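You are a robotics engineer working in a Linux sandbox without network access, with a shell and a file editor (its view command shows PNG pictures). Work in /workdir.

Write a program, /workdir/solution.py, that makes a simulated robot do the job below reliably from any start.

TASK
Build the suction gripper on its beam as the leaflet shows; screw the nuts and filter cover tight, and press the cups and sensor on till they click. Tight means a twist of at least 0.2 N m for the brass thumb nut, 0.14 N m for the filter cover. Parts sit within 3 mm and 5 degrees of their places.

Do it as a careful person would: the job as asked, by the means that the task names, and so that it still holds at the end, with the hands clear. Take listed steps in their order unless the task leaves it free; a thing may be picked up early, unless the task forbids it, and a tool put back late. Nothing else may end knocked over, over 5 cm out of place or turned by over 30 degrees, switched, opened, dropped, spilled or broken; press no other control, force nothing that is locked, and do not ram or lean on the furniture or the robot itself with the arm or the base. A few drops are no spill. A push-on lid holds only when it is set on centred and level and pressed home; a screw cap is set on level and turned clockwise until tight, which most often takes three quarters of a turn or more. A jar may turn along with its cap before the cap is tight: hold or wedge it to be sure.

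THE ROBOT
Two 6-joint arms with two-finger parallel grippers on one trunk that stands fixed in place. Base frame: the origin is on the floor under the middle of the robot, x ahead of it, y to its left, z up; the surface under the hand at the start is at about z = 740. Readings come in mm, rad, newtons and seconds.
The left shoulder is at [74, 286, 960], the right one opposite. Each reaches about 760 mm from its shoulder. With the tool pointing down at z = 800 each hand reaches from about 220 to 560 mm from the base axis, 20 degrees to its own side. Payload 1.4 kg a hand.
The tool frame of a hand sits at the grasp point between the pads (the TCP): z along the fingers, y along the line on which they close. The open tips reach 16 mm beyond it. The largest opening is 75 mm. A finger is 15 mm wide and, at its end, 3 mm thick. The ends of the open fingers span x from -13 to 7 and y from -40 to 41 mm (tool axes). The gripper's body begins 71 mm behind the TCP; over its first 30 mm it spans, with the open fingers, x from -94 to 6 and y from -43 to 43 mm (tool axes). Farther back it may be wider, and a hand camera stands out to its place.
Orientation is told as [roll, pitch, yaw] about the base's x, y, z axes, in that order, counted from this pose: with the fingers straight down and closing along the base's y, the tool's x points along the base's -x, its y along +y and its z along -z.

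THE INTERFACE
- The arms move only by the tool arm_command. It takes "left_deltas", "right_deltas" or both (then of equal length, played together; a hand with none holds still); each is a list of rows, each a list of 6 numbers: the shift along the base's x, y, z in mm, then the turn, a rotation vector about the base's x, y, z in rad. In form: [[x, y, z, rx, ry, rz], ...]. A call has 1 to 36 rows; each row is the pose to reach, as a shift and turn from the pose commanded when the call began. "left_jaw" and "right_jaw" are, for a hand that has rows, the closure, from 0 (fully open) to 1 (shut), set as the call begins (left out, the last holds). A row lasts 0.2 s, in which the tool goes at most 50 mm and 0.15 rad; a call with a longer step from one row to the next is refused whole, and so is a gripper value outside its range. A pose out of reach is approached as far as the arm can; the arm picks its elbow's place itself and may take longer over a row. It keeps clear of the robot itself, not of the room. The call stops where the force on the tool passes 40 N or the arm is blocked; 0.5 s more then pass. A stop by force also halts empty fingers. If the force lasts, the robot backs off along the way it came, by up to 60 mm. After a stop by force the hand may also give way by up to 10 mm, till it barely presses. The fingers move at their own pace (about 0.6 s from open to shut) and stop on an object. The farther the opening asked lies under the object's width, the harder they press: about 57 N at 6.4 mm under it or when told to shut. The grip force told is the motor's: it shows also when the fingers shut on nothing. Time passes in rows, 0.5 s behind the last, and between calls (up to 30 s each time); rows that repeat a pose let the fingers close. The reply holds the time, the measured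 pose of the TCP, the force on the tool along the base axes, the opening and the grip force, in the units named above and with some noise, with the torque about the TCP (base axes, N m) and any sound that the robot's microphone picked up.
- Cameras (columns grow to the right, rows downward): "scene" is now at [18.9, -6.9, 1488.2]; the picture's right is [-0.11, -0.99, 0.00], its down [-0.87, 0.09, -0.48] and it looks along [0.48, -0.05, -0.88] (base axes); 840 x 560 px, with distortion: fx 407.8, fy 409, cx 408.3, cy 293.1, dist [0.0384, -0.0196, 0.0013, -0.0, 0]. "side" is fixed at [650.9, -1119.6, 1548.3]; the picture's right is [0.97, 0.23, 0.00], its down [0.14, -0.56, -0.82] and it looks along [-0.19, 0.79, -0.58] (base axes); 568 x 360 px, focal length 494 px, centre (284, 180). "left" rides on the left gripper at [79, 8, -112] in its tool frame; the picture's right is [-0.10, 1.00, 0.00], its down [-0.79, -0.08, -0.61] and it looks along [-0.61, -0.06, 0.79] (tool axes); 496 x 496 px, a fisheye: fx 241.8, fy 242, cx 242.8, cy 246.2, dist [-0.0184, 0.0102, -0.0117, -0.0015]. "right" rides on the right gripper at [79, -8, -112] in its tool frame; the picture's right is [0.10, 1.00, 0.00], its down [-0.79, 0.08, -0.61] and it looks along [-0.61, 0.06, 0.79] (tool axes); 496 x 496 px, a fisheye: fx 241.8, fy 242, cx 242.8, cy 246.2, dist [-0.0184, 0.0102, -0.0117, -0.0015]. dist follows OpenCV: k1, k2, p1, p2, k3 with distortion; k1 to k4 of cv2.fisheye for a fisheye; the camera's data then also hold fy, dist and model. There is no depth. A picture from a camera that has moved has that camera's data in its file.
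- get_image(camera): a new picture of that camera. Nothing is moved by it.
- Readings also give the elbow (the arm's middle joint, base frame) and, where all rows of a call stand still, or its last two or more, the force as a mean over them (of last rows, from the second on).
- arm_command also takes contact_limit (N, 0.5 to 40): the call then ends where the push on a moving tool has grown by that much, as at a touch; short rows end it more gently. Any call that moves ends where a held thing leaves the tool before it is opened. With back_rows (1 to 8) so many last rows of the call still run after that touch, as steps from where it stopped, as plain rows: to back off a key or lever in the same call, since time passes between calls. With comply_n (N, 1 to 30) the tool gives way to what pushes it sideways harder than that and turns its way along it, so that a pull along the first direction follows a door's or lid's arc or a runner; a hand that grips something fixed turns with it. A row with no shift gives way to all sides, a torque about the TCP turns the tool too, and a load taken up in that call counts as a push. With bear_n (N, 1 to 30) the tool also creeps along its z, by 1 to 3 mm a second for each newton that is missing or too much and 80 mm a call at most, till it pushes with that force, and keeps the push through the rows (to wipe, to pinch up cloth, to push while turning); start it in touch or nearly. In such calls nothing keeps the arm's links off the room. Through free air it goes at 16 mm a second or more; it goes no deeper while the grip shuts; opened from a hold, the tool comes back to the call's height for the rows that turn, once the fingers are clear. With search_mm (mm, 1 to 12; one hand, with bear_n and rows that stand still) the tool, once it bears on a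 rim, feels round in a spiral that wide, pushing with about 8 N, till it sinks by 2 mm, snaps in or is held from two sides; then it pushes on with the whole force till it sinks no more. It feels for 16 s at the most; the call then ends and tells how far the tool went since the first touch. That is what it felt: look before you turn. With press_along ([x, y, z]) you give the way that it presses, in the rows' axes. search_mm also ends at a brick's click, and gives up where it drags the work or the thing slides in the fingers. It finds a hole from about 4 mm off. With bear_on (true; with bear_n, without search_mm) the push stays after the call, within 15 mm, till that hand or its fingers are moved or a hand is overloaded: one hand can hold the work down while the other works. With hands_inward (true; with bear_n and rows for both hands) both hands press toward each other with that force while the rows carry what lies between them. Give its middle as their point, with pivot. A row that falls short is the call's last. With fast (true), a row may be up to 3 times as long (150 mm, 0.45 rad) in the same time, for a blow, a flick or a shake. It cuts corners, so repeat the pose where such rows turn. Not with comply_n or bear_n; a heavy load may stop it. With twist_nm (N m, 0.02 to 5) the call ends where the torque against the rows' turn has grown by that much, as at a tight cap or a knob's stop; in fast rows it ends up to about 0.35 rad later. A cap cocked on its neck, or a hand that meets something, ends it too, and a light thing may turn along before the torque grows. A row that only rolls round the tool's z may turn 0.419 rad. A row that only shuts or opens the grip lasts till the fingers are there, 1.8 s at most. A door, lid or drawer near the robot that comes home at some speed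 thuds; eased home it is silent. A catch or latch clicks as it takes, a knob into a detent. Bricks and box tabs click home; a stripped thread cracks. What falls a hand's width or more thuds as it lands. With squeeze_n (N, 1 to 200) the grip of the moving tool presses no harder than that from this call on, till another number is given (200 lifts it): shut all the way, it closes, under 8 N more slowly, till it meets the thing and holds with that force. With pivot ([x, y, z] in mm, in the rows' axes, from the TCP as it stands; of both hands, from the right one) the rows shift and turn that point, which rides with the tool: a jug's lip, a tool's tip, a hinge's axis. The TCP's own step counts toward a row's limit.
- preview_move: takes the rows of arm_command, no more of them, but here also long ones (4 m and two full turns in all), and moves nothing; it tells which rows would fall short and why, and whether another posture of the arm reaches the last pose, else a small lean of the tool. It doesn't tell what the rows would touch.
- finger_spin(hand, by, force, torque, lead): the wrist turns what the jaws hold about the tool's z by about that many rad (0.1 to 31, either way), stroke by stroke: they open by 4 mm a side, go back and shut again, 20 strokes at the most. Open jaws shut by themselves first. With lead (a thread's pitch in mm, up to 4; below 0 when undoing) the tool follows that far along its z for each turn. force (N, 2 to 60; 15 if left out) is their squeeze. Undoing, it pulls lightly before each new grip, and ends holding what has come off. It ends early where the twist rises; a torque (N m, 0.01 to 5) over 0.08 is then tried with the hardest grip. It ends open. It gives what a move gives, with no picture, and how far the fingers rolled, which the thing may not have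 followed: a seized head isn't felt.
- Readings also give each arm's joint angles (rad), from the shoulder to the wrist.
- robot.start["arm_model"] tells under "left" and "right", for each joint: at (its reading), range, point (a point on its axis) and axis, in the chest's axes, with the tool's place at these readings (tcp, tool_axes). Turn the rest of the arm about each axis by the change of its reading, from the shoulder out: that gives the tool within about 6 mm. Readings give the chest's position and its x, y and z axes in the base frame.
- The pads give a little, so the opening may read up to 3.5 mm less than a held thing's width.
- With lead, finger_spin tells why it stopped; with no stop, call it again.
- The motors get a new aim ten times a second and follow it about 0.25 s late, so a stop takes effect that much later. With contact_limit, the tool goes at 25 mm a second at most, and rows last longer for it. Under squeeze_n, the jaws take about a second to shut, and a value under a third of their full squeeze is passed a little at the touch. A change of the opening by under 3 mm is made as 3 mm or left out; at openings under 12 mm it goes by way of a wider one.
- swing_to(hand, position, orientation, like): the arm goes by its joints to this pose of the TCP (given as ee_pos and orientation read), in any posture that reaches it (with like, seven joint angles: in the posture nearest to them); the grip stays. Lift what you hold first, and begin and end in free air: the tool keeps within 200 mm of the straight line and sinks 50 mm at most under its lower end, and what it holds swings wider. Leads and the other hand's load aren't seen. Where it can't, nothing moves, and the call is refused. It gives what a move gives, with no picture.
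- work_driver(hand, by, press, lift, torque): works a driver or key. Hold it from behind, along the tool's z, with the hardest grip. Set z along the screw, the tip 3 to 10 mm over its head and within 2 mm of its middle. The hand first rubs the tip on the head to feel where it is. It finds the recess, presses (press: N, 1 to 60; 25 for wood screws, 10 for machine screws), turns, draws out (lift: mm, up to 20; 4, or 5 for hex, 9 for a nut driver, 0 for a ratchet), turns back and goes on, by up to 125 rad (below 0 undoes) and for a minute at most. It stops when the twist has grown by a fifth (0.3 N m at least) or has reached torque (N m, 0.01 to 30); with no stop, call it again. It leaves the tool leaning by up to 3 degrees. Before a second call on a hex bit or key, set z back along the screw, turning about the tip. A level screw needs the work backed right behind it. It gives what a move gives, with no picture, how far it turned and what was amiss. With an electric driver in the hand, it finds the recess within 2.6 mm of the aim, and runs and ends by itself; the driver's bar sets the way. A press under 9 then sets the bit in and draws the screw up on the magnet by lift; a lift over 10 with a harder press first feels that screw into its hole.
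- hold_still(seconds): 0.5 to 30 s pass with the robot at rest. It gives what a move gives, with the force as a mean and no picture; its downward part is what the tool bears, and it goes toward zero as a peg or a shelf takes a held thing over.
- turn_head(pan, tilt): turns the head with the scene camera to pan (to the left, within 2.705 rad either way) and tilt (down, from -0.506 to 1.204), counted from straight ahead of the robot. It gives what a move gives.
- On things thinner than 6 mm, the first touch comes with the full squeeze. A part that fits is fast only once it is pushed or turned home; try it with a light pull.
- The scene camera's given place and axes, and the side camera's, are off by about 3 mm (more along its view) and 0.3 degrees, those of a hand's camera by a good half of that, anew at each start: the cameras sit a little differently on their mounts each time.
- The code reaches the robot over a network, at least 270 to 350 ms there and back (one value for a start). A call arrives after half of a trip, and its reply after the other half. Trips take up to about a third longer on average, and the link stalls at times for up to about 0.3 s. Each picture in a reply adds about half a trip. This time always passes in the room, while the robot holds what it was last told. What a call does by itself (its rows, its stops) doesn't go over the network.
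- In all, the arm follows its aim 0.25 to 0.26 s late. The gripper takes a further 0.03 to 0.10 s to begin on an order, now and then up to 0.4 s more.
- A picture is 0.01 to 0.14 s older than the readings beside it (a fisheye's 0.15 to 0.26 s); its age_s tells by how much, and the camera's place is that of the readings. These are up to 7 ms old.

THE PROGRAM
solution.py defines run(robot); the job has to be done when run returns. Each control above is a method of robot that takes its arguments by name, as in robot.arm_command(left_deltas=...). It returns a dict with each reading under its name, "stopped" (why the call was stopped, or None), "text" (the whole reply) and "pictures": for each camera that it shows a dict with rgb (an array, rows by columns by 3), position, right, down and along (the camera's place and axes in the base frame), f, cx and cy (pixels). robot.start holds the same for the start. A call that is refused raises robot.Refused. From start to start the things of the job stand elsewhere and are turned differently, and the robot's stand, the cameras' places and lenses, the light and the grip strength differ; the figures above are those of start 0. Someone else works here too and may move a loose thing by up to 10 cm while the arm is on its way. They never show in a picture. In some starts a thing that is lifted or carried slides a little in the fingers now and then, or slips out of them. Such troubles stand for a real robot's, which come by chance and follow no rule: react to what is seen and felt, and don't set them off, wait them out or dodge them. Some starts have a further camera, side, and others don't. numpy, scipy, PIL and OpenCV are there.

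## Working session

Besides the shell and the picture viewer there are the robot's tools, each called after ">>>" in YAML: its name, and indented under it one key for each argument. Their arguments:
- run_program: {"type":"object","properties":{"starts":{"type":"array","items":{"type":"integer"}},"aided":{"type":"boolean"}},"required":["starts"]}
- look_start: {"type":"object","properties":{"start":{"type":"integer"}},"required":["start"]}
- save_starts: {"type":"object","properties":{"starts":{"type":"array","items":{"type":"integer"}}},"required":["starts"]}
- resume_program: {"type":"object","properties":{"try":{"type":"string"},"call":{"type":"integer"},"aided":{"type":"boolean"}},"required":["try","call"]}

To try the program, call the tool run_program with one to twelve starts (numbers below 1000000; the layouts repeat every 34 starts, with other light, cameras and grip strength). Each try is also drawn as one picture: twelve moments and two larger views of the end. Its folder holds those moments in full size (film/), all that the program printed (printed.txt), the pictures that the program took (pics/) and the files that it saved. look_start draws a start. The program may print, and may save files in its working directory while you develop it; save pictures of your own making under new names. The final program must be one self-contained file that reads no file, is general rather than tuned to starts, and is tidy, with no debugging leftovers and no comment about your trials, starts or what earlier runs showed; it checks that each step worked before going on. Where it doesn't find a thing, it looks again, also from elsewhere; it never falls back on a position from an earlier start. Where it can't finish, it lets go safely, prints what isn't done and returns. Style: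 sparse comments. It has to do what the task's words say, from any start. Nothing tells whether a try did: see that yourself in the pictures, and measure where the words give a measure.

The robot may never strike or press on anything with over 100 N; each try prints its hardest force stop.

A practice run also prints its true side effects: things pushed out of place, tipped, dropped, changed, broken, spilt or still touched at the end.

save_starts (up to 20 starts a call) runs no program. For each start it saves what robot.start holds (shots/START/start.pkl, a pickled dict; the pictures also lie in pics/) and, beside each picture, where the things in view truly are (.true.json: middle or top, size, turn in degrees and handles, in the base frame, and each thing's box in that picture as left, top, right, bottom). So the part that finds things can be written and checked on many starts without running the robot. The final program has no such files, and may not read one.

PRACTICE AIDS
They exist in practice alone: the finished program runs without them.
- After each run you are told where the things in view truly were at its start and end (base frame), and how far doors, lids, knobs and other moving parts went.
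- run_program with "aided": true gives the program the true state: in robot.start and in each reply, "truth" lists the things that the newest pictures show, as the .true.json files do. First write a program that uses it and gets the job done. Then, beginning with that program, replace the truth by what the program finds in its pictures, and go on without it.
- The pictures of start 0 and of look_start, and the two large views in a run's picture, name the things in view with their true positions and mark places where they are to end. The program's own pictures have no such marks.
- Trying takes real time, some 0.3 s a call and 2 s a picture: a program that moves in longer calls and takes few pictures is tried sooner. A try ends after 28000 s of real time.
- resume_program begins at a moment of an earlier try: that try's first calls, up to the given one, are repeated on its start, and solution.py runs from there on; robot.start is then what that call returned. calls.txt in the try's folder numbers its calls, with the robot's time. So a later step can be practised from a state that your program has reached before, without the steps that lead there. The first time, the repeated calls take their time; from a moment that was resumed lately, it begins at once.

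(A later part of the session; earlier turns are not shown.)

View /workdir/tmp/a.png

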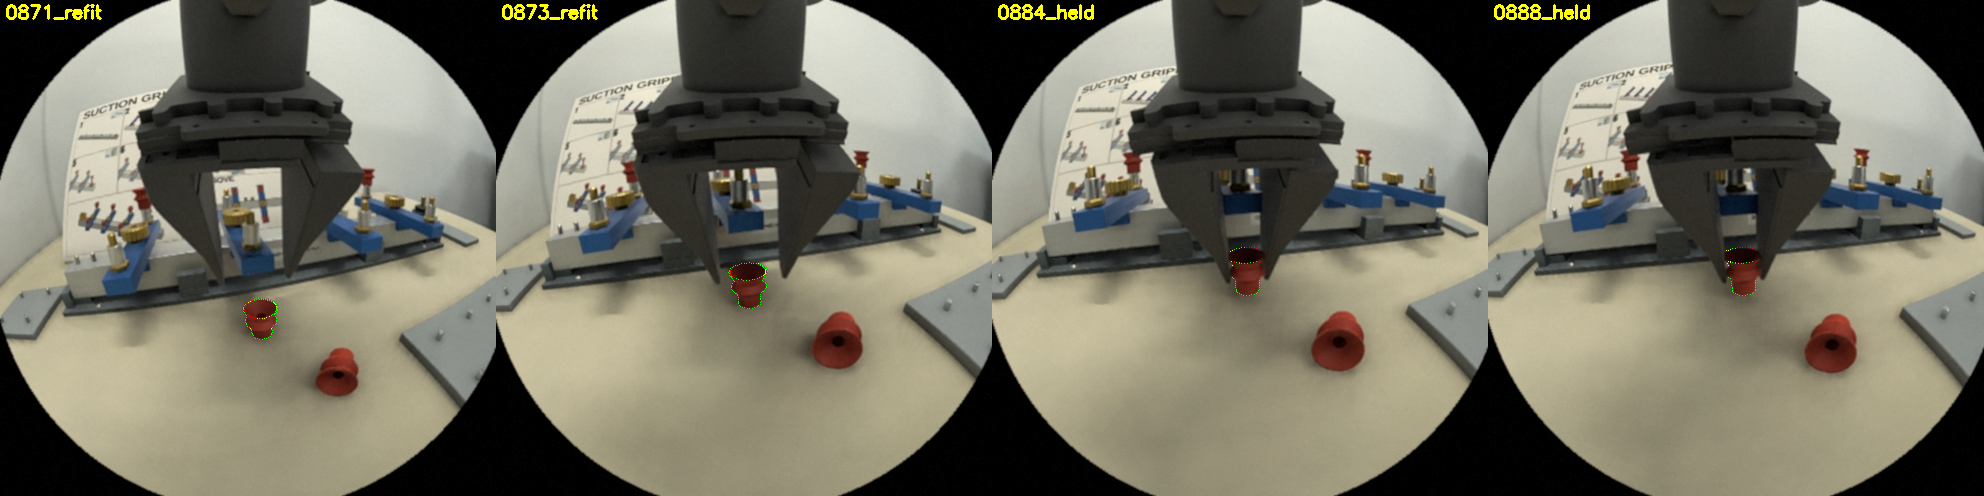

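```bash
cd /workdir; df -h . | tail -1; wc -l src/*; cat src/60_job.py
```

```text
/dev/vda        252G   26G   56G  31% /
   185 src/00_geom.py
   406 src/10_vision.py
    96 src/20_models.py
   437 src/30_arm.py
   274 src/40_world.py
   344 src/50_plan.py
   696 src/60_job.py
  2438 total


# ---------------------------------------------------------------- the job

SQUEEZE = {"cross arm": 200, "nut": 30, "cup": 200, "filter": 15, "cover": 25, "sensor": 30}
CUP_HOLD = 20.5     # opening that holds a cup without closing its bore
# Height over the seat on top of the pin, the drop that tells it has entered, the push and the turns to feel with.
Feel = namedtuple("Feel", "rise drop force angles")
FEEL = {
    "cross arm": Feel(STUD_TOP - BEAM_TOP, 5.0, 3, (0.2, -0.2, 0.1, 0)),
    "nut": Feel(12.5, 3.0, 3, (0.2, -0.15, 0.2, 0)),
    "cup": Feel(NIPPLE_TOP - NIPPLE_FOOT, 2.6, 0, ()),
    "filter": Feel(FILTER_PIN - FILTER_SEAT, 2.5, 3, (0.15, -0.15, 0)),
    "cover": Feel(FILTER_SEAT - COVER_SEAT, -1.5, 3, (0.2, -0.2, 0)),
    "sensor": Feel(SENSOR_PIN - BEAM_TOP, 3.0, 3, (0.07, -0.07, 0.04, 0)),
}
LOOSE_HEIGHT = {"cross arm": 2, "nut": 9, "cup": 6.5, "filter": 2.5, "cover": 9, "sensor": 7}   # when just set on
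TIGHT = {"nut": 0.2, "cover": 0.14}


class Search:
    """Where a hole may lie from where it is seen, along and across the hand's heading; each miss narrows it."""

    STEP = 0.125
    OFFSETS = np.stack(np.meshgrid(np.arange(-5, 5.1, STEP), np.arange(-3, 3.1, STEP), indexing="ij"), -1)

    def __init__(self, middle, spread, reach):
        self.odds, self.reach = (1 + norm((self.OFFSETS - middle) / spread, axis=-1)**2 / 4)**-3, reach

    def aim(self):
        return self.OFFSETS[lowest_index(-gaussian_filter(self.odds, 0.7 * np.array(self.reach) / self.STEP))]

    def miss(self, offset):
        self.odds *= 1 - 0.8 * np.exp(-norm((self.OFFSETS - offset) / self.reach, axis=-1)**4)


class Job:
    def __init__(self, robot):
        self.robot, self.arms, self.world = robot, [Arm(robot, name) for name in SIDE], None
        self.unparked, self.active = list(self.arms), None
        self.held = self.hold = self.hold_doubt = self.handle = None
        self.bias, self.sought, self.last_seen = {}, 0, None

    # ---- moving

    def park(self, arm):
        target = tool_pose(PARK * [1, -SIDE[arm.name], 1], 0, 0.1)
        if self.world is None:
            arm.glide(target)
        else:
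            self.fly(arm, target)
        self.unparked.remove(arm)

    def travel(self, arm, target, opening=None):
        for other in [other for other in self.unparked if other is not arm]:
            self.park(other)
        self.unparked, self.active = [arm], arm
        self.fly(arm, target, opening)

    def fly(self, arm, target, opening=None):
        """Lifts the hand, swings it over whatever lies between and lowers it to the target."""
        start, centre, relief = arm.tool, shoulder(arm.name), Relief(self.world)
        cloud = hand_cloud(arm.name, round(max(arm.opening, opening or 0)))
        if self.held:
            cloud = np.vstack([cloud, apply(self.hold, self.held.shape.edges(UP)[0])])
        a, b = (bearing(T[:3, 3] - centre) for T in (start, target))
        A, B, step = turned(start, -a, centre), turned(target, -b, centre), gap(start, target)
        turn = yaw_of(B) - yaw_of(A)
        shares = np.linspace(0, 1, int(max(norm(step[:3]) / 25, norm(step[3:]) / 0.1, abs(turn) / 0.1)) + 2)
        path = np.array([self.reachable(arm, turned(blend(A, B, t, turn), a + t * (b - a), centre), cloud) for t in shares])
        need = maximum_filter1d(path[:, 2, 3] + 16 - relief.headroom(path, cloud), 5)
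        need = np.minimum(np.maximum.accumulate(need), np.maximum.accumulate(need[::-1])[::-1])
        path = [self.reachable(arm, raised(T, max(z - T[2, 3], 0)), cloud) for T, z in zip(path, need)]
        if path[0][2, 3] > start[2, 3] + 8:
            arm.glide(raised(start, min(25, path[0][2, 3] - start[2, 3])), path[0], speed=110, free=False)
        if path[-1][2, 3] > target[2, 3] + 8:
            arm.glide(*path[1:], opening=opening)
            arm.glide(target, speed=110)
        else:
            arm.glide(*path[1:-1], target, opening=opening)

    def reachable(self, arm, T, cloud):
        """The pose, moved off the wall and toward or from the shoulder as far as it has to be."""
        T = shifted(T, [0, min(self.world.wall - 12 - apply(T, cloud)[:, 1].max(), 0), 0])
        way = unit((T[:3, 3] - shoulder(arm.name)) * [1, 1, 0])
        shifts = np.arange(0, 150, 3).repeat(2) * np.tile([-1, 1], 50)
        poses = shifted(np.tile(T, (len(shifts), 1, 1)), np.outer(shifts, way))
        return poses[np.minimum(arm.slack(poses), 0.12).argmax()]

    def rise(self, arm, height, opening=None):
        cloud = hand_cloud(arm.name, round(arm.opening))
        arm.glide(raised(arm.tool, height / 2), self.reachable(arm, raised(arm.tool, height), cloud),
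                  speed=60, opening=opening, free=False)

    # ---- looking

    def follow(self):
        if self.held:
            self.held.T = self.active.tool @ self.hold

    def look(self, arm):
        view = arm.picture()
        view.balance(self.world.beam.p)
        self.follow()
        C0 = view.C
        marks = self.world.marks
        view.score = arm.calibrate(view, marks, self.world.bodies(*marks) + [self.held] * bool(self.held))
        note('look', arm.name, view.score, deg(gap(C0, view.C)))
        self.follow()
        return view

    def find_beam(self):
        score, beam = find_beam(View(self.robot.start["pictures"]["scene"]))
        for pan in (0.0, -0.3, 0.3):
            if score > 0.45:
                break
            for arm in list(self.unparked):
                self.park(arm)
            self.robot.turn_head(pan=pan, tilt=1.0)
            score, beam = find_beam(View(self.robot.get_image(camera="scene")["pictures"]["scene"]))
        note('beam', score, beam and beam.p)
        if score < 0.35:
            raise Trouble("the beam was not found")
        return beam

    def survey(self, shift=0.0):
        """Pictures of the whole table from both hands."""
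        views, beam = [], self.world.beam.p
        for arm in sorted(self.arms, key=lambda arm: arm not in self.unparked):
            side = -SIDE[arm.name]
            stations = [(-150, 170, 960, -0.2, 5), (-190, 310, 940, 0, -8), (-190, 80, 940, -0.3, -8), (-50, 170, 900, -0.9, 25),
                        (-40, 170, 900, 0.6, 25), (10, 310, 920, 0, 12), (0, 90, 910, -0.4, 15)]
            for x, y, z, heading, lean in stations:
                poses = [tool_pose((beam[0] + x, beam[1] + side * y, z), side * (heading + shift), rad(more))
                         for more in range(lean, 50, 3)]
                self.travel(arm, next((T for T in poses if arm.slack(T) > 0.3), max(poses, key=arm.slack)), 75)
                view = self.look(arm)
                snap('survey', view, [self.world.beam])
                view = view if view.score else self.look(arm)
                if view.score:
                    views.append(view)
        if len(views) < 4:
            raise Trouble("the hands' cameras do not find the beam")
        return views

    def begin(self):
        beam = self.find_beam()
        for arm in self.arms:
            score, seat = arm.seat_camera(View(self.robot.start["pictures"][arm.name]))
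            note('seat', arm.name, score)
            arm.seat = seat if score > 0.35 else arm.seat
        if self.arms[0] in self.unparked:
            self.park(self.arms[0])
        self.world = World(beam)
        views = self.survey()
        self.world.map_table(views)
        self.world.search(views)

    def inspect(self, point):
        """Close pictures of a place from three sides."""
        relief, views = Relief(self.world), []
        point = np.r_[point[:2], TABLE + 125]
        tables = [(rate(arm, relief, point, HEADINGS, 75) + 0.5 * (arm is not self.active), arm) for arm in self.arms]
        costs, arm = min(tables, key=lambda table: table[0].min())
        while not np.isfinite(costs.min()) and point[0] > 200:
            point = point - [25, 0, 0]
            costs = rate(arm, relief, point, HEADINGS, 75)
        costs = costs + 2 * lean_cost(LEANS + rad(18))
        for _ in range(3):
            i, k = lowest_index(costs)
            if np.isfinite(costs[i, k]):
                self.travel(arm, grasp_pose(point, HEADINGS[i], LEANS[k]), 75)
                views.append(self.look(arm))
                snap('inspect', views[-1], self.world.loose + self.world.fitted, self.world.bodies())
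            costs = costs + 10 * np.exp(-(wrap(HEADINGS - HEADINGS[i]) / rad(40))**2)[:, None]
        return views

    def find_missing(self, kind):
        """Looks for lost parts: where one was last seen, then all over the table."""
        def lost():
            return sum(map(self.world.missing, NEEDED))

        if lost() > self.sought or self.world.missing(kind):
            if self.last_seen is not None:
                self.world.search(self.inspect(self.last_seen))
            for shift in (0.3, -0.3):
                if lost() > self.sought or self.world.missing(kind):
                    self.world.search(self.survey(shift))
        self.sought, self.last_seen = lost(), None

    def refit(self, arm, view, part):
        """Fits a loose part anew in a view. Returns whether it is still there."""
        S = np.diag([part.doubt, part.doubt, 0.1] + [1e-4 if part.upright else 0.03] * 2
                    + [1e-4 if part.upright and part.kind in ROUND else 0.03 * part.doubt])**2
        S[:3, :3] += arm.doubt_at(view, part.centre)
        others = self.world.around(part)
        fit = view.fit([part], others, S, (6, 4, 3, 2, 2), part.centre)
        if fit.score < 0.55:
            S[:2, :2] += 25 * np.eye(2)
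            wide = view.fit([part], others, S, (14, 10, 6, 4, 3, 2, 2), part.centre)
            fit = wide if wide.score > fit.score + 0.12 else fit
        note('  refit', part.kind, fit.score, int(fit.count), deg(fit.x), part.centre)
        snap('refit', view, [part.moved(fit.D)], others)
        if self.world.absent(view, part, fit):
            return False
        if fit.score > 0.25 and fit.count > 15:
            part.T, part.doubt = fit.D @ part.T, min(part.doubt, 0.8)
        return True

    def lose(self, part, view):
        self.world.loose.remove(part)
        self.last_seen = part.centre
        for found in self.world.search([view]):
            found.doubt = 3.0
        raise Trouble(f"the {part.kind} is not where it was")

    def sight(self, arm, seat=None):
        """Measures how the held part sits in the fingers, and where a cup's pin is."""
        view, part = self.look(arm), self.held
        others, R, across = self.world.around(part), np.kron(np.eye(2), arm.tool[:3, :3]), arm.tool[:3, 1]
        slips = np.array([np.r_[0.7 * UP, 0, 0, 0], np.r_[0.3 * across, 0, 0, 0], np.r_[0, 0, 0, 0.012 * across]])
        S = R @ self.hold_doubt @ R.T + slips.T @ slips + np.diag([0.08] * 3 + [0.003] * 3)**2
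        # A cup's size in the picture tells its range poorly, and shows it too far when seen from the side.
        ray = np.r_[unit(part.centre - view.eye), 0, 0, 0] * (part.kind == "cup")
        blur, too_far = 3.0**2 * np.outer(ray, ray), ray * np.interp(-ray[2], [0.36, 0.54, 0.7], [3.3, 2.2, 0.3])
        fit = view.fit([part], others, S + blur, (5, 3, 3, 2), part.centre)
        note('  held', part.kind, fit.score, int(fit.count), deg(fit.x), arm.opening, 'range', ray @ (fit.x - too_far), ray[2])
        if fit.score < 0.55:
            wide = S + np.diag([1.5] * 3 + [0.02] * 3)**2 + (slips.T * [20, 1, 200]) @ slips
            starts = [np.r_[0, 0, dz, turn * across] for dz in (0, -4, 4) for turn in (0, -0.15, 0.15)]
            slid = max((view.fit([part], others, wide + blur, (10, 7, 5, 3, 3, 2), part.centre, x) for x in starts),
                       key=lambda f: f.score)
            note('  slid?', slid.score, int(slid.count), deg(slid.x))
            if slid.score > max(fit.score + 0.15, 0.45):
                fit, S = slid, wide
        snap('held', view, [part.moved(fit.D)], others)
        if self.world.absent(view, part, fit):
            self.held, self.last_seen = None, part.centre if arm.slip is None else arm.slip
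            raise Trouble(f"the {part.kind} is not in the fingers")
        if fit.score > 0.25:
            W = np.linalg.inv(S + blur)
            part.T = twist(S @ W @ (fit.x - too_far), part.centre) @ part.T
            S = S - S @ (W - W @ np.linalg.solve(fit.info + W, W)) @ S
        self.hold, self.hold_doubt, arm.slip = inv(arm.tool) @ part.T, R.T @ S @ R, None
        if seat is not None and seat.kind == "cup":
            pin, ray = Body(PIN, pose(None, seat.home[:3, 3])), unit(seat.home[:3, 3] - view.eye)
            pin_fit = max((view.fit([pin], [part], [1.0] * 3 + [1e-4] * 3, (4, 3, 3), start=np.r_[side * across, 0, 0, 0])
                           for side in (0, -1.5, 1.5)), key=lambda f: f.score)
            note('  pin', pin_fit.score, int(pin_fit.count), pin_fit.x[:3] @ rz(yaw_of(arm.tool)))
            if pin_fit.score > 0.55 and pin_fit.count > 8:
                seat.T = shifted(seat.home, pin_fit.x[:3] - ray * (ray @ pin_fit.x[:3]))

    def touch(self, arm, error):
        """Corrects the hold from a touch that shows the held part to be so much higher than it was thought."""
        up = np.r_[arm.tool[2, :3], 0, 0, 0]
        gain = self.hold_doubt @ up / (up @ self.hold_doubt @ up + 0.5**2)
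        self.hold = twist(gain * error, apply(self.hold, self.held.shape.centre)) @ self.hold
        self.hold_doubt = self.hold_doubt - np.outer(gain, up @ self.hold_doubt)

    def measure(self, arm, seat):
        """Fits a part that was set on its seat. Returns its height over the seat, or None where it isn't there."""
        view, others = self.look(arm), self.world.around(seat)
        spread = [0.6, 0.6, 3, 0.04, 0.04, 1e-4 if seat.kind in ROUND else 0.03]
        if seat.kind == "cross arm":
            spread[3:5] = 0.02, 0.02
        starts = [np.r_[0, 0, dz, 0, 0, 0] for dz in (0, -3, 3)]
        fit = max((view.fit([seat], others, spread, (5, 3, 2, 2), start=x) for x in starts), key=lambda f: f.score)
        snap('measure', view, [seat.moved(fit.D)], others)
        note('  measure', seat.kind, fit.score, int(fit.count), deg(gap(seat.home, fit.D @ seat.T)))
        if self.world.absent(view, seat, fit):
            return None
        seat.T = fit.D @ seat.T if fit.score > 0.2 else seat.T
        return seat.p[2] - seat.home[2, 3]

    # ---- handling

    def pick(self, move):
        part, arm, handle = move.part, move.hold.arm, move.hold.handle

        def grasp():
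            point, headings = closings(part, handle)
            return grasp_pose(point, headings[abs(wrap(headings - move.heading)).argmin()], move.lean)

        def in_sight(height):
            eye = (raised(grasp(), height) @ arm.mount)[:3, 3]
< truncated lines 296-397 >

    def tap(self, move, offset):
        """Lowers a cup on its pin by the shoulder alone. Returns where it came down, or None if it went on."""
        arm, top = move.hold.arm, FEEL["cup"].rise - 0.4
        slant = arm.slant(self.foot)
        for _ in range(4):
            hover = self.goal(move, top + 4, offset + 4 * slant)
            if abs(heading_and_lean(hover)[1] - move.end_lean) > rad(11):
                raise Trouble("the cup has turned in the fingers")
            arm.settle(hover, (0.45, 0.18, 2.0, 0.035), self.hold[:3, 3], 4, slant)
            self.sight(arm, move.seat)
            *over, height = self.standing(move)
            tried = over - slant * (height - top)
            if (abs(tried - offset) < (0.65, 0.27)).all():
                break
        note('hover', offset, tried, self.standing(move), np.degrees(self.held.T[:3, 2] @ rz(move.end_heading))[:2], true_of(self.held))
        for depth, limit in ((height - top + 5.5, 4.3), (5.0, 5.6)):
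            arm.send(arm.dip_commands(self.foot, depth))
            self.sight(arm, move.seat)
            stand, ray = self.standing(move), (self.foot - (arm.tool @ arm.mount)[:3, 3]) @ rz(move.end_heading)
            level = stand[2] - stand[0] * ray[2] / ray[0]      # errors of range cancel in this
            note('TAP', offset, tried, stand, level, np.degrees(self.held.T[:3, 2] @ rz(move.end_heading))[:2], true_of(self.held))
            if level < limit and norm(stand[:2]) < 3:
                return None
            if level > 6.8 and stand[2] < top + 1.2:
                break
        if abs(stand[2] - top) < 2.5 and (level > 6.5 or abs(stand[0]) > 2):
            self.touch(arm, top - stand[2])
            tried = tried + (self.standing(move) - stand)[:2]
            note('touched', tried)
        self.lift_off(move)
        return tried

    def lift_off(self, move):
        arm = move.hold.arm
        for _ in range(3):
            short = FEEL[move.seat.kind].rise + 3 - self.standing(move)[2]
            if short > 1:
                arm.send(arm.dip_commands(self.foot, -short))
        arm.relax()

    def twirl(self, move, offset):
        """Works the held part onto its pin. Returns where it came down, or None if it went on."""
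        arm, kind, feel = move.hold.arm, move.seat.kind, FEEL[move.seat.kind]
        arm.glide(self.goal(move, feel.rise + 3.2, offset), speed=40)
        for again in (True, False):
            arm.settle(self.goal(move, feel.rise + 1.8, offset + [0.4, 0]), (0.4, 0.35, 0.8, 0.02), self.hold[:3, 3], 5)
            if again:
                self.sight(arm)
        note('hover', offset, self.standing(move), np.degrees(self.held.T[:3, 2] @ rz(move.end_heading))[:2], true_of(self.held))
        arm.twirl(self.goal(move, feel.rise, offset), self.foot, 2.3, feel.force, feel.angles)
        note('twirl', kind, self.standing(move), arm.force @ rz(move.end_heading), arm.opening)
        entered = self.standing(move)[2] < feel.rise - feel.drop
        if entered and kind in ("cross arm", "filter", "sensor"):
            for height, force in ((9, 4), (0, 4), (0, 7), (0, 12))[kind != "cross arm":]:
                if force < 10 or self.standing(move)[2] > LOOSE_HEIGHT[kind]:
                    arm.push(self.goal(move, height), self.foot, force)
                note('push', self.standing(move), arm.force @ rz(move.end_heading))
            entered = self.standing(move)[2] < LOOSE_HEIGHT[kind] + 1.5
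        if entered:
            return None
        self.rise(arm, max(feel.rise + 4 - self.standing(move)[2], 4))
        return offset

    def insert(self, move):
        """Feels the held part onto its pin and lets it go there."""
        arm, seat, kind = move.hold.arm, move.seat, move.seat.kind
        seat.T, snaps, clear = seat.home, arm.snaps, 29 if kind == "cover" else FEEL[kind].rise
        self.travel(arm, self.goal(move, clear + 14))
        self.sight(arm, seat)
        if kind in ("cover", "cup"):
            arm.glide(self.goal(move, clear + 4.5, (0.8, 0)), speed=40)
            self.sight(arm, seat)
        if kind == "cover":
            arm.settle(self.goal(move, clear + 3), (0.8, 0.8, 1.5, 0.02), self.hold[:3, 3])
        bias = self.bias.setdefault((arm.name, kind), np.array([0.6 * (kind != "cup"), 0]))
        search = Search(bias, (0.9, 0.35), (1.0, 0.45)) if kind == "cup" else Search(bias, (1.6, 0.8), (1.4, 1.4))
        for _ in range(14 if kind == "cup" else 10):
            offset = search.aim()
            missed = self.tap(move, offset) if kind == "cup" else self.twirl(move, offset)
            if missed is None:
                break
            search.miss(missed)
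        else:
            raise Trouble(f"the {kind} does not find its pin")
        bias += 0.3 * (offset - bias)
        probe_note(self, move)
        clicked = kind == "sensor" and (arm.snaps > snaps or arm.snap_down(self.foot))
        self.release(arm, self.handle.width + 12)
        seat.T, seat.filled = raised(seat.home, {"nut": 6, "cover": 6, "cup": 1.5, "sensor": 3 * (not clicked)}.get(kind, 0)), True
        self.rise(arm, 32)
        height = self.measure(arm, seat)
        if height is None or height > LOOSE_HEIGHT[kind] or tilt_of(seat.T) > (0.06 if kind == "cross arm" else 0.2):
            self.examine(seat)
        if clicked or kind in ("cross arm", "filter"):
            seat.T, seat.fast = seat.home, True

    def examine(self, seat):
        """Looks at a doubtful part from all sides, and counts it loose or lost unless it sits on its seat."""
        views, others, tried = self.inspect(seat.p), self.world.around(seat), []
        for height in (0, 4, 8, FEEL[seat.kind].rise):
            part = Part(seat.kind, raised(seat.home, height))
            spread = [1.0, 1.0, 2.0, 0.05, 0.05, 1e-4 if seat.kind in ROUND else 0.04]
            locate(views, part, others, spread, (5, 3, 2))
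            tried.append((locate(views, part, others, spread, (3, 2)), part))
        score, part = max(tried, key=lambda t: t[0])
        off = gap(seat.home, part.T)
        note('examine', seat.kind, score, deg(off))
        if score > 0.35 and off[2] < LOOSE_HEIGHT[seat.kind] and norm(off[:2]) < 2.5 and tilt_of(part.T) < 0.22 and seat.tries < 4:
            seat.T = part.T
            return
        seat.filled, seat.tries, seat.T, self.last_seen = False, 0, seat.home, seat.p
        if score > 0.35:
            self.world.loose.append(part)
        else:
            self.world.search(views)
        raise Trouble(f"the {seat.kind} does not sit on its seat")

    def screw(self, seat):
        handle = HANDLES[seat.kind][0]
        opening, home = handle.width + 13, seat.home[:3, 3]
        arm, lean, first, last = Planner(self.world, self.arms).sweep(seat, opening)
        sweep, middle, feed = first - last, (first + last) / 2, (1.0 if seat.kind == "nut" else 1.6) / (2 * np.pi)
        note('screw', seat.kind, arm.name, np.degrees([lean, first, last]))

        def at(heading):
            return grasp_pose(home + UP * (height + handle.point[2]), heading, lean)

        def turn(to, opening, wait, force=0.0, **options):
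            heading = middle + wrap(yaw_of(arm.tool) - middle)
            reply = arm.stroke(at(heading), home, to - heading, opening, wait, force, **options)
            return reply["stopped"], wrap(yaw_of(arm.tool) - middle) + middle - heading

        def measured():
            arm.grip(opening, 3)
            found = self.measure(arm, seat)
            if found is None:
                self.rise(arm, 35)
                self.examine(seat)
            return np.clip(seat.p[2] - home[2], 0, 9)

        height, budget = np.clip(seat.p[2] - home[2], 0, 9), 12 * 2 * np.pi
        self.travel(arm, raised(at(first), 35), opening)
        height = measured()
        arm.glide(at(first), speed=50)
        arm.settle(at(first), point=GRIP)
        unseen = 0.0
        while budget > 0:
            stopped, angle = turn(last, 0, 5, 3 * (height > 4.5), squeeze_n=20, twist_nm=0.15)
            note('stroke', np.degrees(angle), (apply(arm.tool, GRIP) - home) @ rz(middle), arm.force, arm.twist_about(home), arm.opening, height)
            budget, unseen, height = budget - sweep, unseen - angle, max(height + feed * angle, 0)
            if stopped or unseen > (2.5 if height > 4.5 else 7):
                arm.relax()
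                height, unseen = measured(), 0.0
            if stopped and height > 2.5:
                turn(middle, opening, 1)
                turn(first, 0, 5, squeeze_n=20)
            elif stopped:
                turn(min(middle + rad(25), first), opening, 1)
                arm.settle(at(yaw_of(arm.tool)), (0.7, 0.7, 1, 0.03), GRIP)
                seat.fast = self.tighten(arm, home, 1.5 * TIGHT[seat.kind] + 0.13 + 0.15 * np.sin(abs(lean)))
                arm.relax()
                if seat.fast:
                    break
            turn(first, opening, 3)
        arm.grip(opening, 3)
        self.rise(arm, 32)
        height = self.measure(arm, seat)
        seat.fast = seat.fast and height is not None and height < 2.5
        if not seat.fast:
            self.examine(seat)
            raise Trouble(f"the {seat.kind} is not tight")
        seat.T = seat.home

    @staticmethod
    def tighten(arm, centre, torque):
        """Turns in small steps with the hardest grip. Returns whether the torque was reached."""
        arm.grip(0, 6, squeeze_n=200)
        start, twists = arm.tool, [0]
        for angle in rad(np.arange(4, 49, 4)):
            reply = arm.send(arm.commands_for([turned(start, -angle, centre)])[0] * 4)
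            twists.append(arm.twist_about(centre))
            note('  tighten', np.degrees([angle, yaw_of(arm.tool) - yaw_of(start)]), twists[-1], arm.force, arm.opening)
            if reply["stopped"] or np.mean(twists[-2:]) > torque or twists[-1] > torque + 0.1:
                return not reply["stopped"]
        return False

    def press(self, seat):
        """Presses a part home with the shut fingers."""
        top = seat.shape.hull[:, 2].max()
        arm, heading, lean = Planner(self.world, self.arms).stance(seat.home[:3, 3] + UP * top, seat)
        note('press', seat.kind, arm.name, np.degrees([heading, lean]))
        ahead, seat.tries = (-1, 1.5, -3.5, 0)[seat.tries % 4], seat.tries + 1

        def above(height):
            point = np.r_[seat.home[:2, 3], seat.p[2] + top + height] + rz(heading)[:, 0] * ahead
            return grasp_pose(point, heading, lean, TIP)

        self.travel(arm, above(18))
        arm.grip(0, 4, squeeze_n=10)
        self.look(arm)
        arm.glide(above(3), speed=40)
        arm.settle(above(2), (0.8, 0.6, 1, 0.03), TIP)
        note('above', (apply(arm.tool, TIP) - seat.home[:3, 3]) @ rz(heading), seat.p[2] - seat.home[2, 3])
        arm.send(arm.dip_commands(apply(arm.tool, TIP), 6))
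        note('touch', (apply(arm.tool, TIP) - seat.home[:3, 3]) @ rz(heading))
        seat.fast = arm.snap_down(apply(arm.tool, TIP))
        self.rise(arm, 20)
        arm.grip(50, 3)
        seat.T = seat.home
        height = self.measure(arm, seat)
        note('pressed', seat.fast, height, true_of(seat))
        if not seat.fast or height is None:
            seat.fast = False
            self.examine(seat)
            raise Trouble(f"the {seat.kind} did not click")
        seat.T = seat.home

    # ---- the whole

    def step(self, kind):
        """Does the next thing toward fitting all parts of a kind."""
        for part in [part for part in self.world.loose if part.centre[2] > TABLE + BEAM_TOP]:
            move = Planner(self.world, self.arms).clearing(part)
            if move.part is not None:
                note('===== off the work', describe(move))
                self.pick(move)
                return self.put(move)
            self.world.loose.remove(part)
        for seat in self.world.fitted:
            if not seat.fast and seat.kind in TIGHT:
                return self.screw(seat)
            if not seat.fast and seat.kind in ("cup", "sensor"):
                return self.press(seat)
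        self.find_missing(kind)
        if not any(part.kind == kind for part in self.world.loose):
            raise Trouble(f"no {kind} was found")
        move = Planner(self.world, self.arms).next_move(kind)
        if move.part is None:
            self.world.loose = [part for part in self.world.loose if part.kind != kind]
            raise Trouble(f"no {kind} can be reached")
        note('=====', describe(move))
        self.pick(move)
        return self.put(move) if move.seat is None else self.insert(move)

    def recover(self):
        """Lifts the hand clear and sets down what it still holds."""
        arm = self.active
        arm.unsettle(0.08)
        arm.relax()
        try:
            self.rise(arm, 30)
        except Trouble:
            self.last_seen, self.held = arm.tool[:3, 3], None
            arm.grip(min(arm.opening + 12, 75))
            self.rise(arm, 30)
        if self.held:
            self.sight(arm)
            move = Planner(self.world, self.arms).unloading(arm, self.held, self.handle)
            if move.part is None:
                raise Trouble(f"no place for the {self.held.kind}")
            note('===== unload', describe(move))
            self.put(move)

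    def build(self):
        self.begin()
        for kind in NEEDED:
            setbacks, steps, shaken = 0, 0, False
            while shaken or not all(seat.fast for seat in self.world.seats if seat.kind == kind):
                checkpoint(self, shaken)
                try:
                    steps += 1
                    if shaken:
                        self.recover()
                    else:
                        self.step(kind)
                    shaken = False
                except (Trouble, self.robot.Refused) as trouble:
                    note('TROUBLE', repr(trouble))
                    setbacks, shaken = setbacks + 1, True
                    if setbacks > 8 + 2 * NEEDED[kind]:
                        raise Trouble(str(trouble))
                if steps > 40 + 12 * NEEDED[kind]:
                    raise Trouble(f"the {kind} takes too many tries")

    def withdraw(self):
        """Lets go of anything held, low over the table, and takes the hands away."""
        for _ in range(3):
            try:
                if self.held:
                    self.recover()
                for arm in list(self.unparked):
                    self.park(arm)
                return
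            except (Trouble, self.robot.Refused):
                continue


def run(robot):
    robot = tap(robot)
    job = Job(robot)
    job = restored(job)
    try:
        job.build()
    except (Trouble, robot.Refused) as trouble:
        print("Stopped:", trouble)
    job.withdraw()
    left = [seat.kind for seat in job.world.seats if not seat.fast] if job.world else list(NEEDED)
    print("Not done: " + ", ".join(left) if left else "The suction gripper is built.")
```

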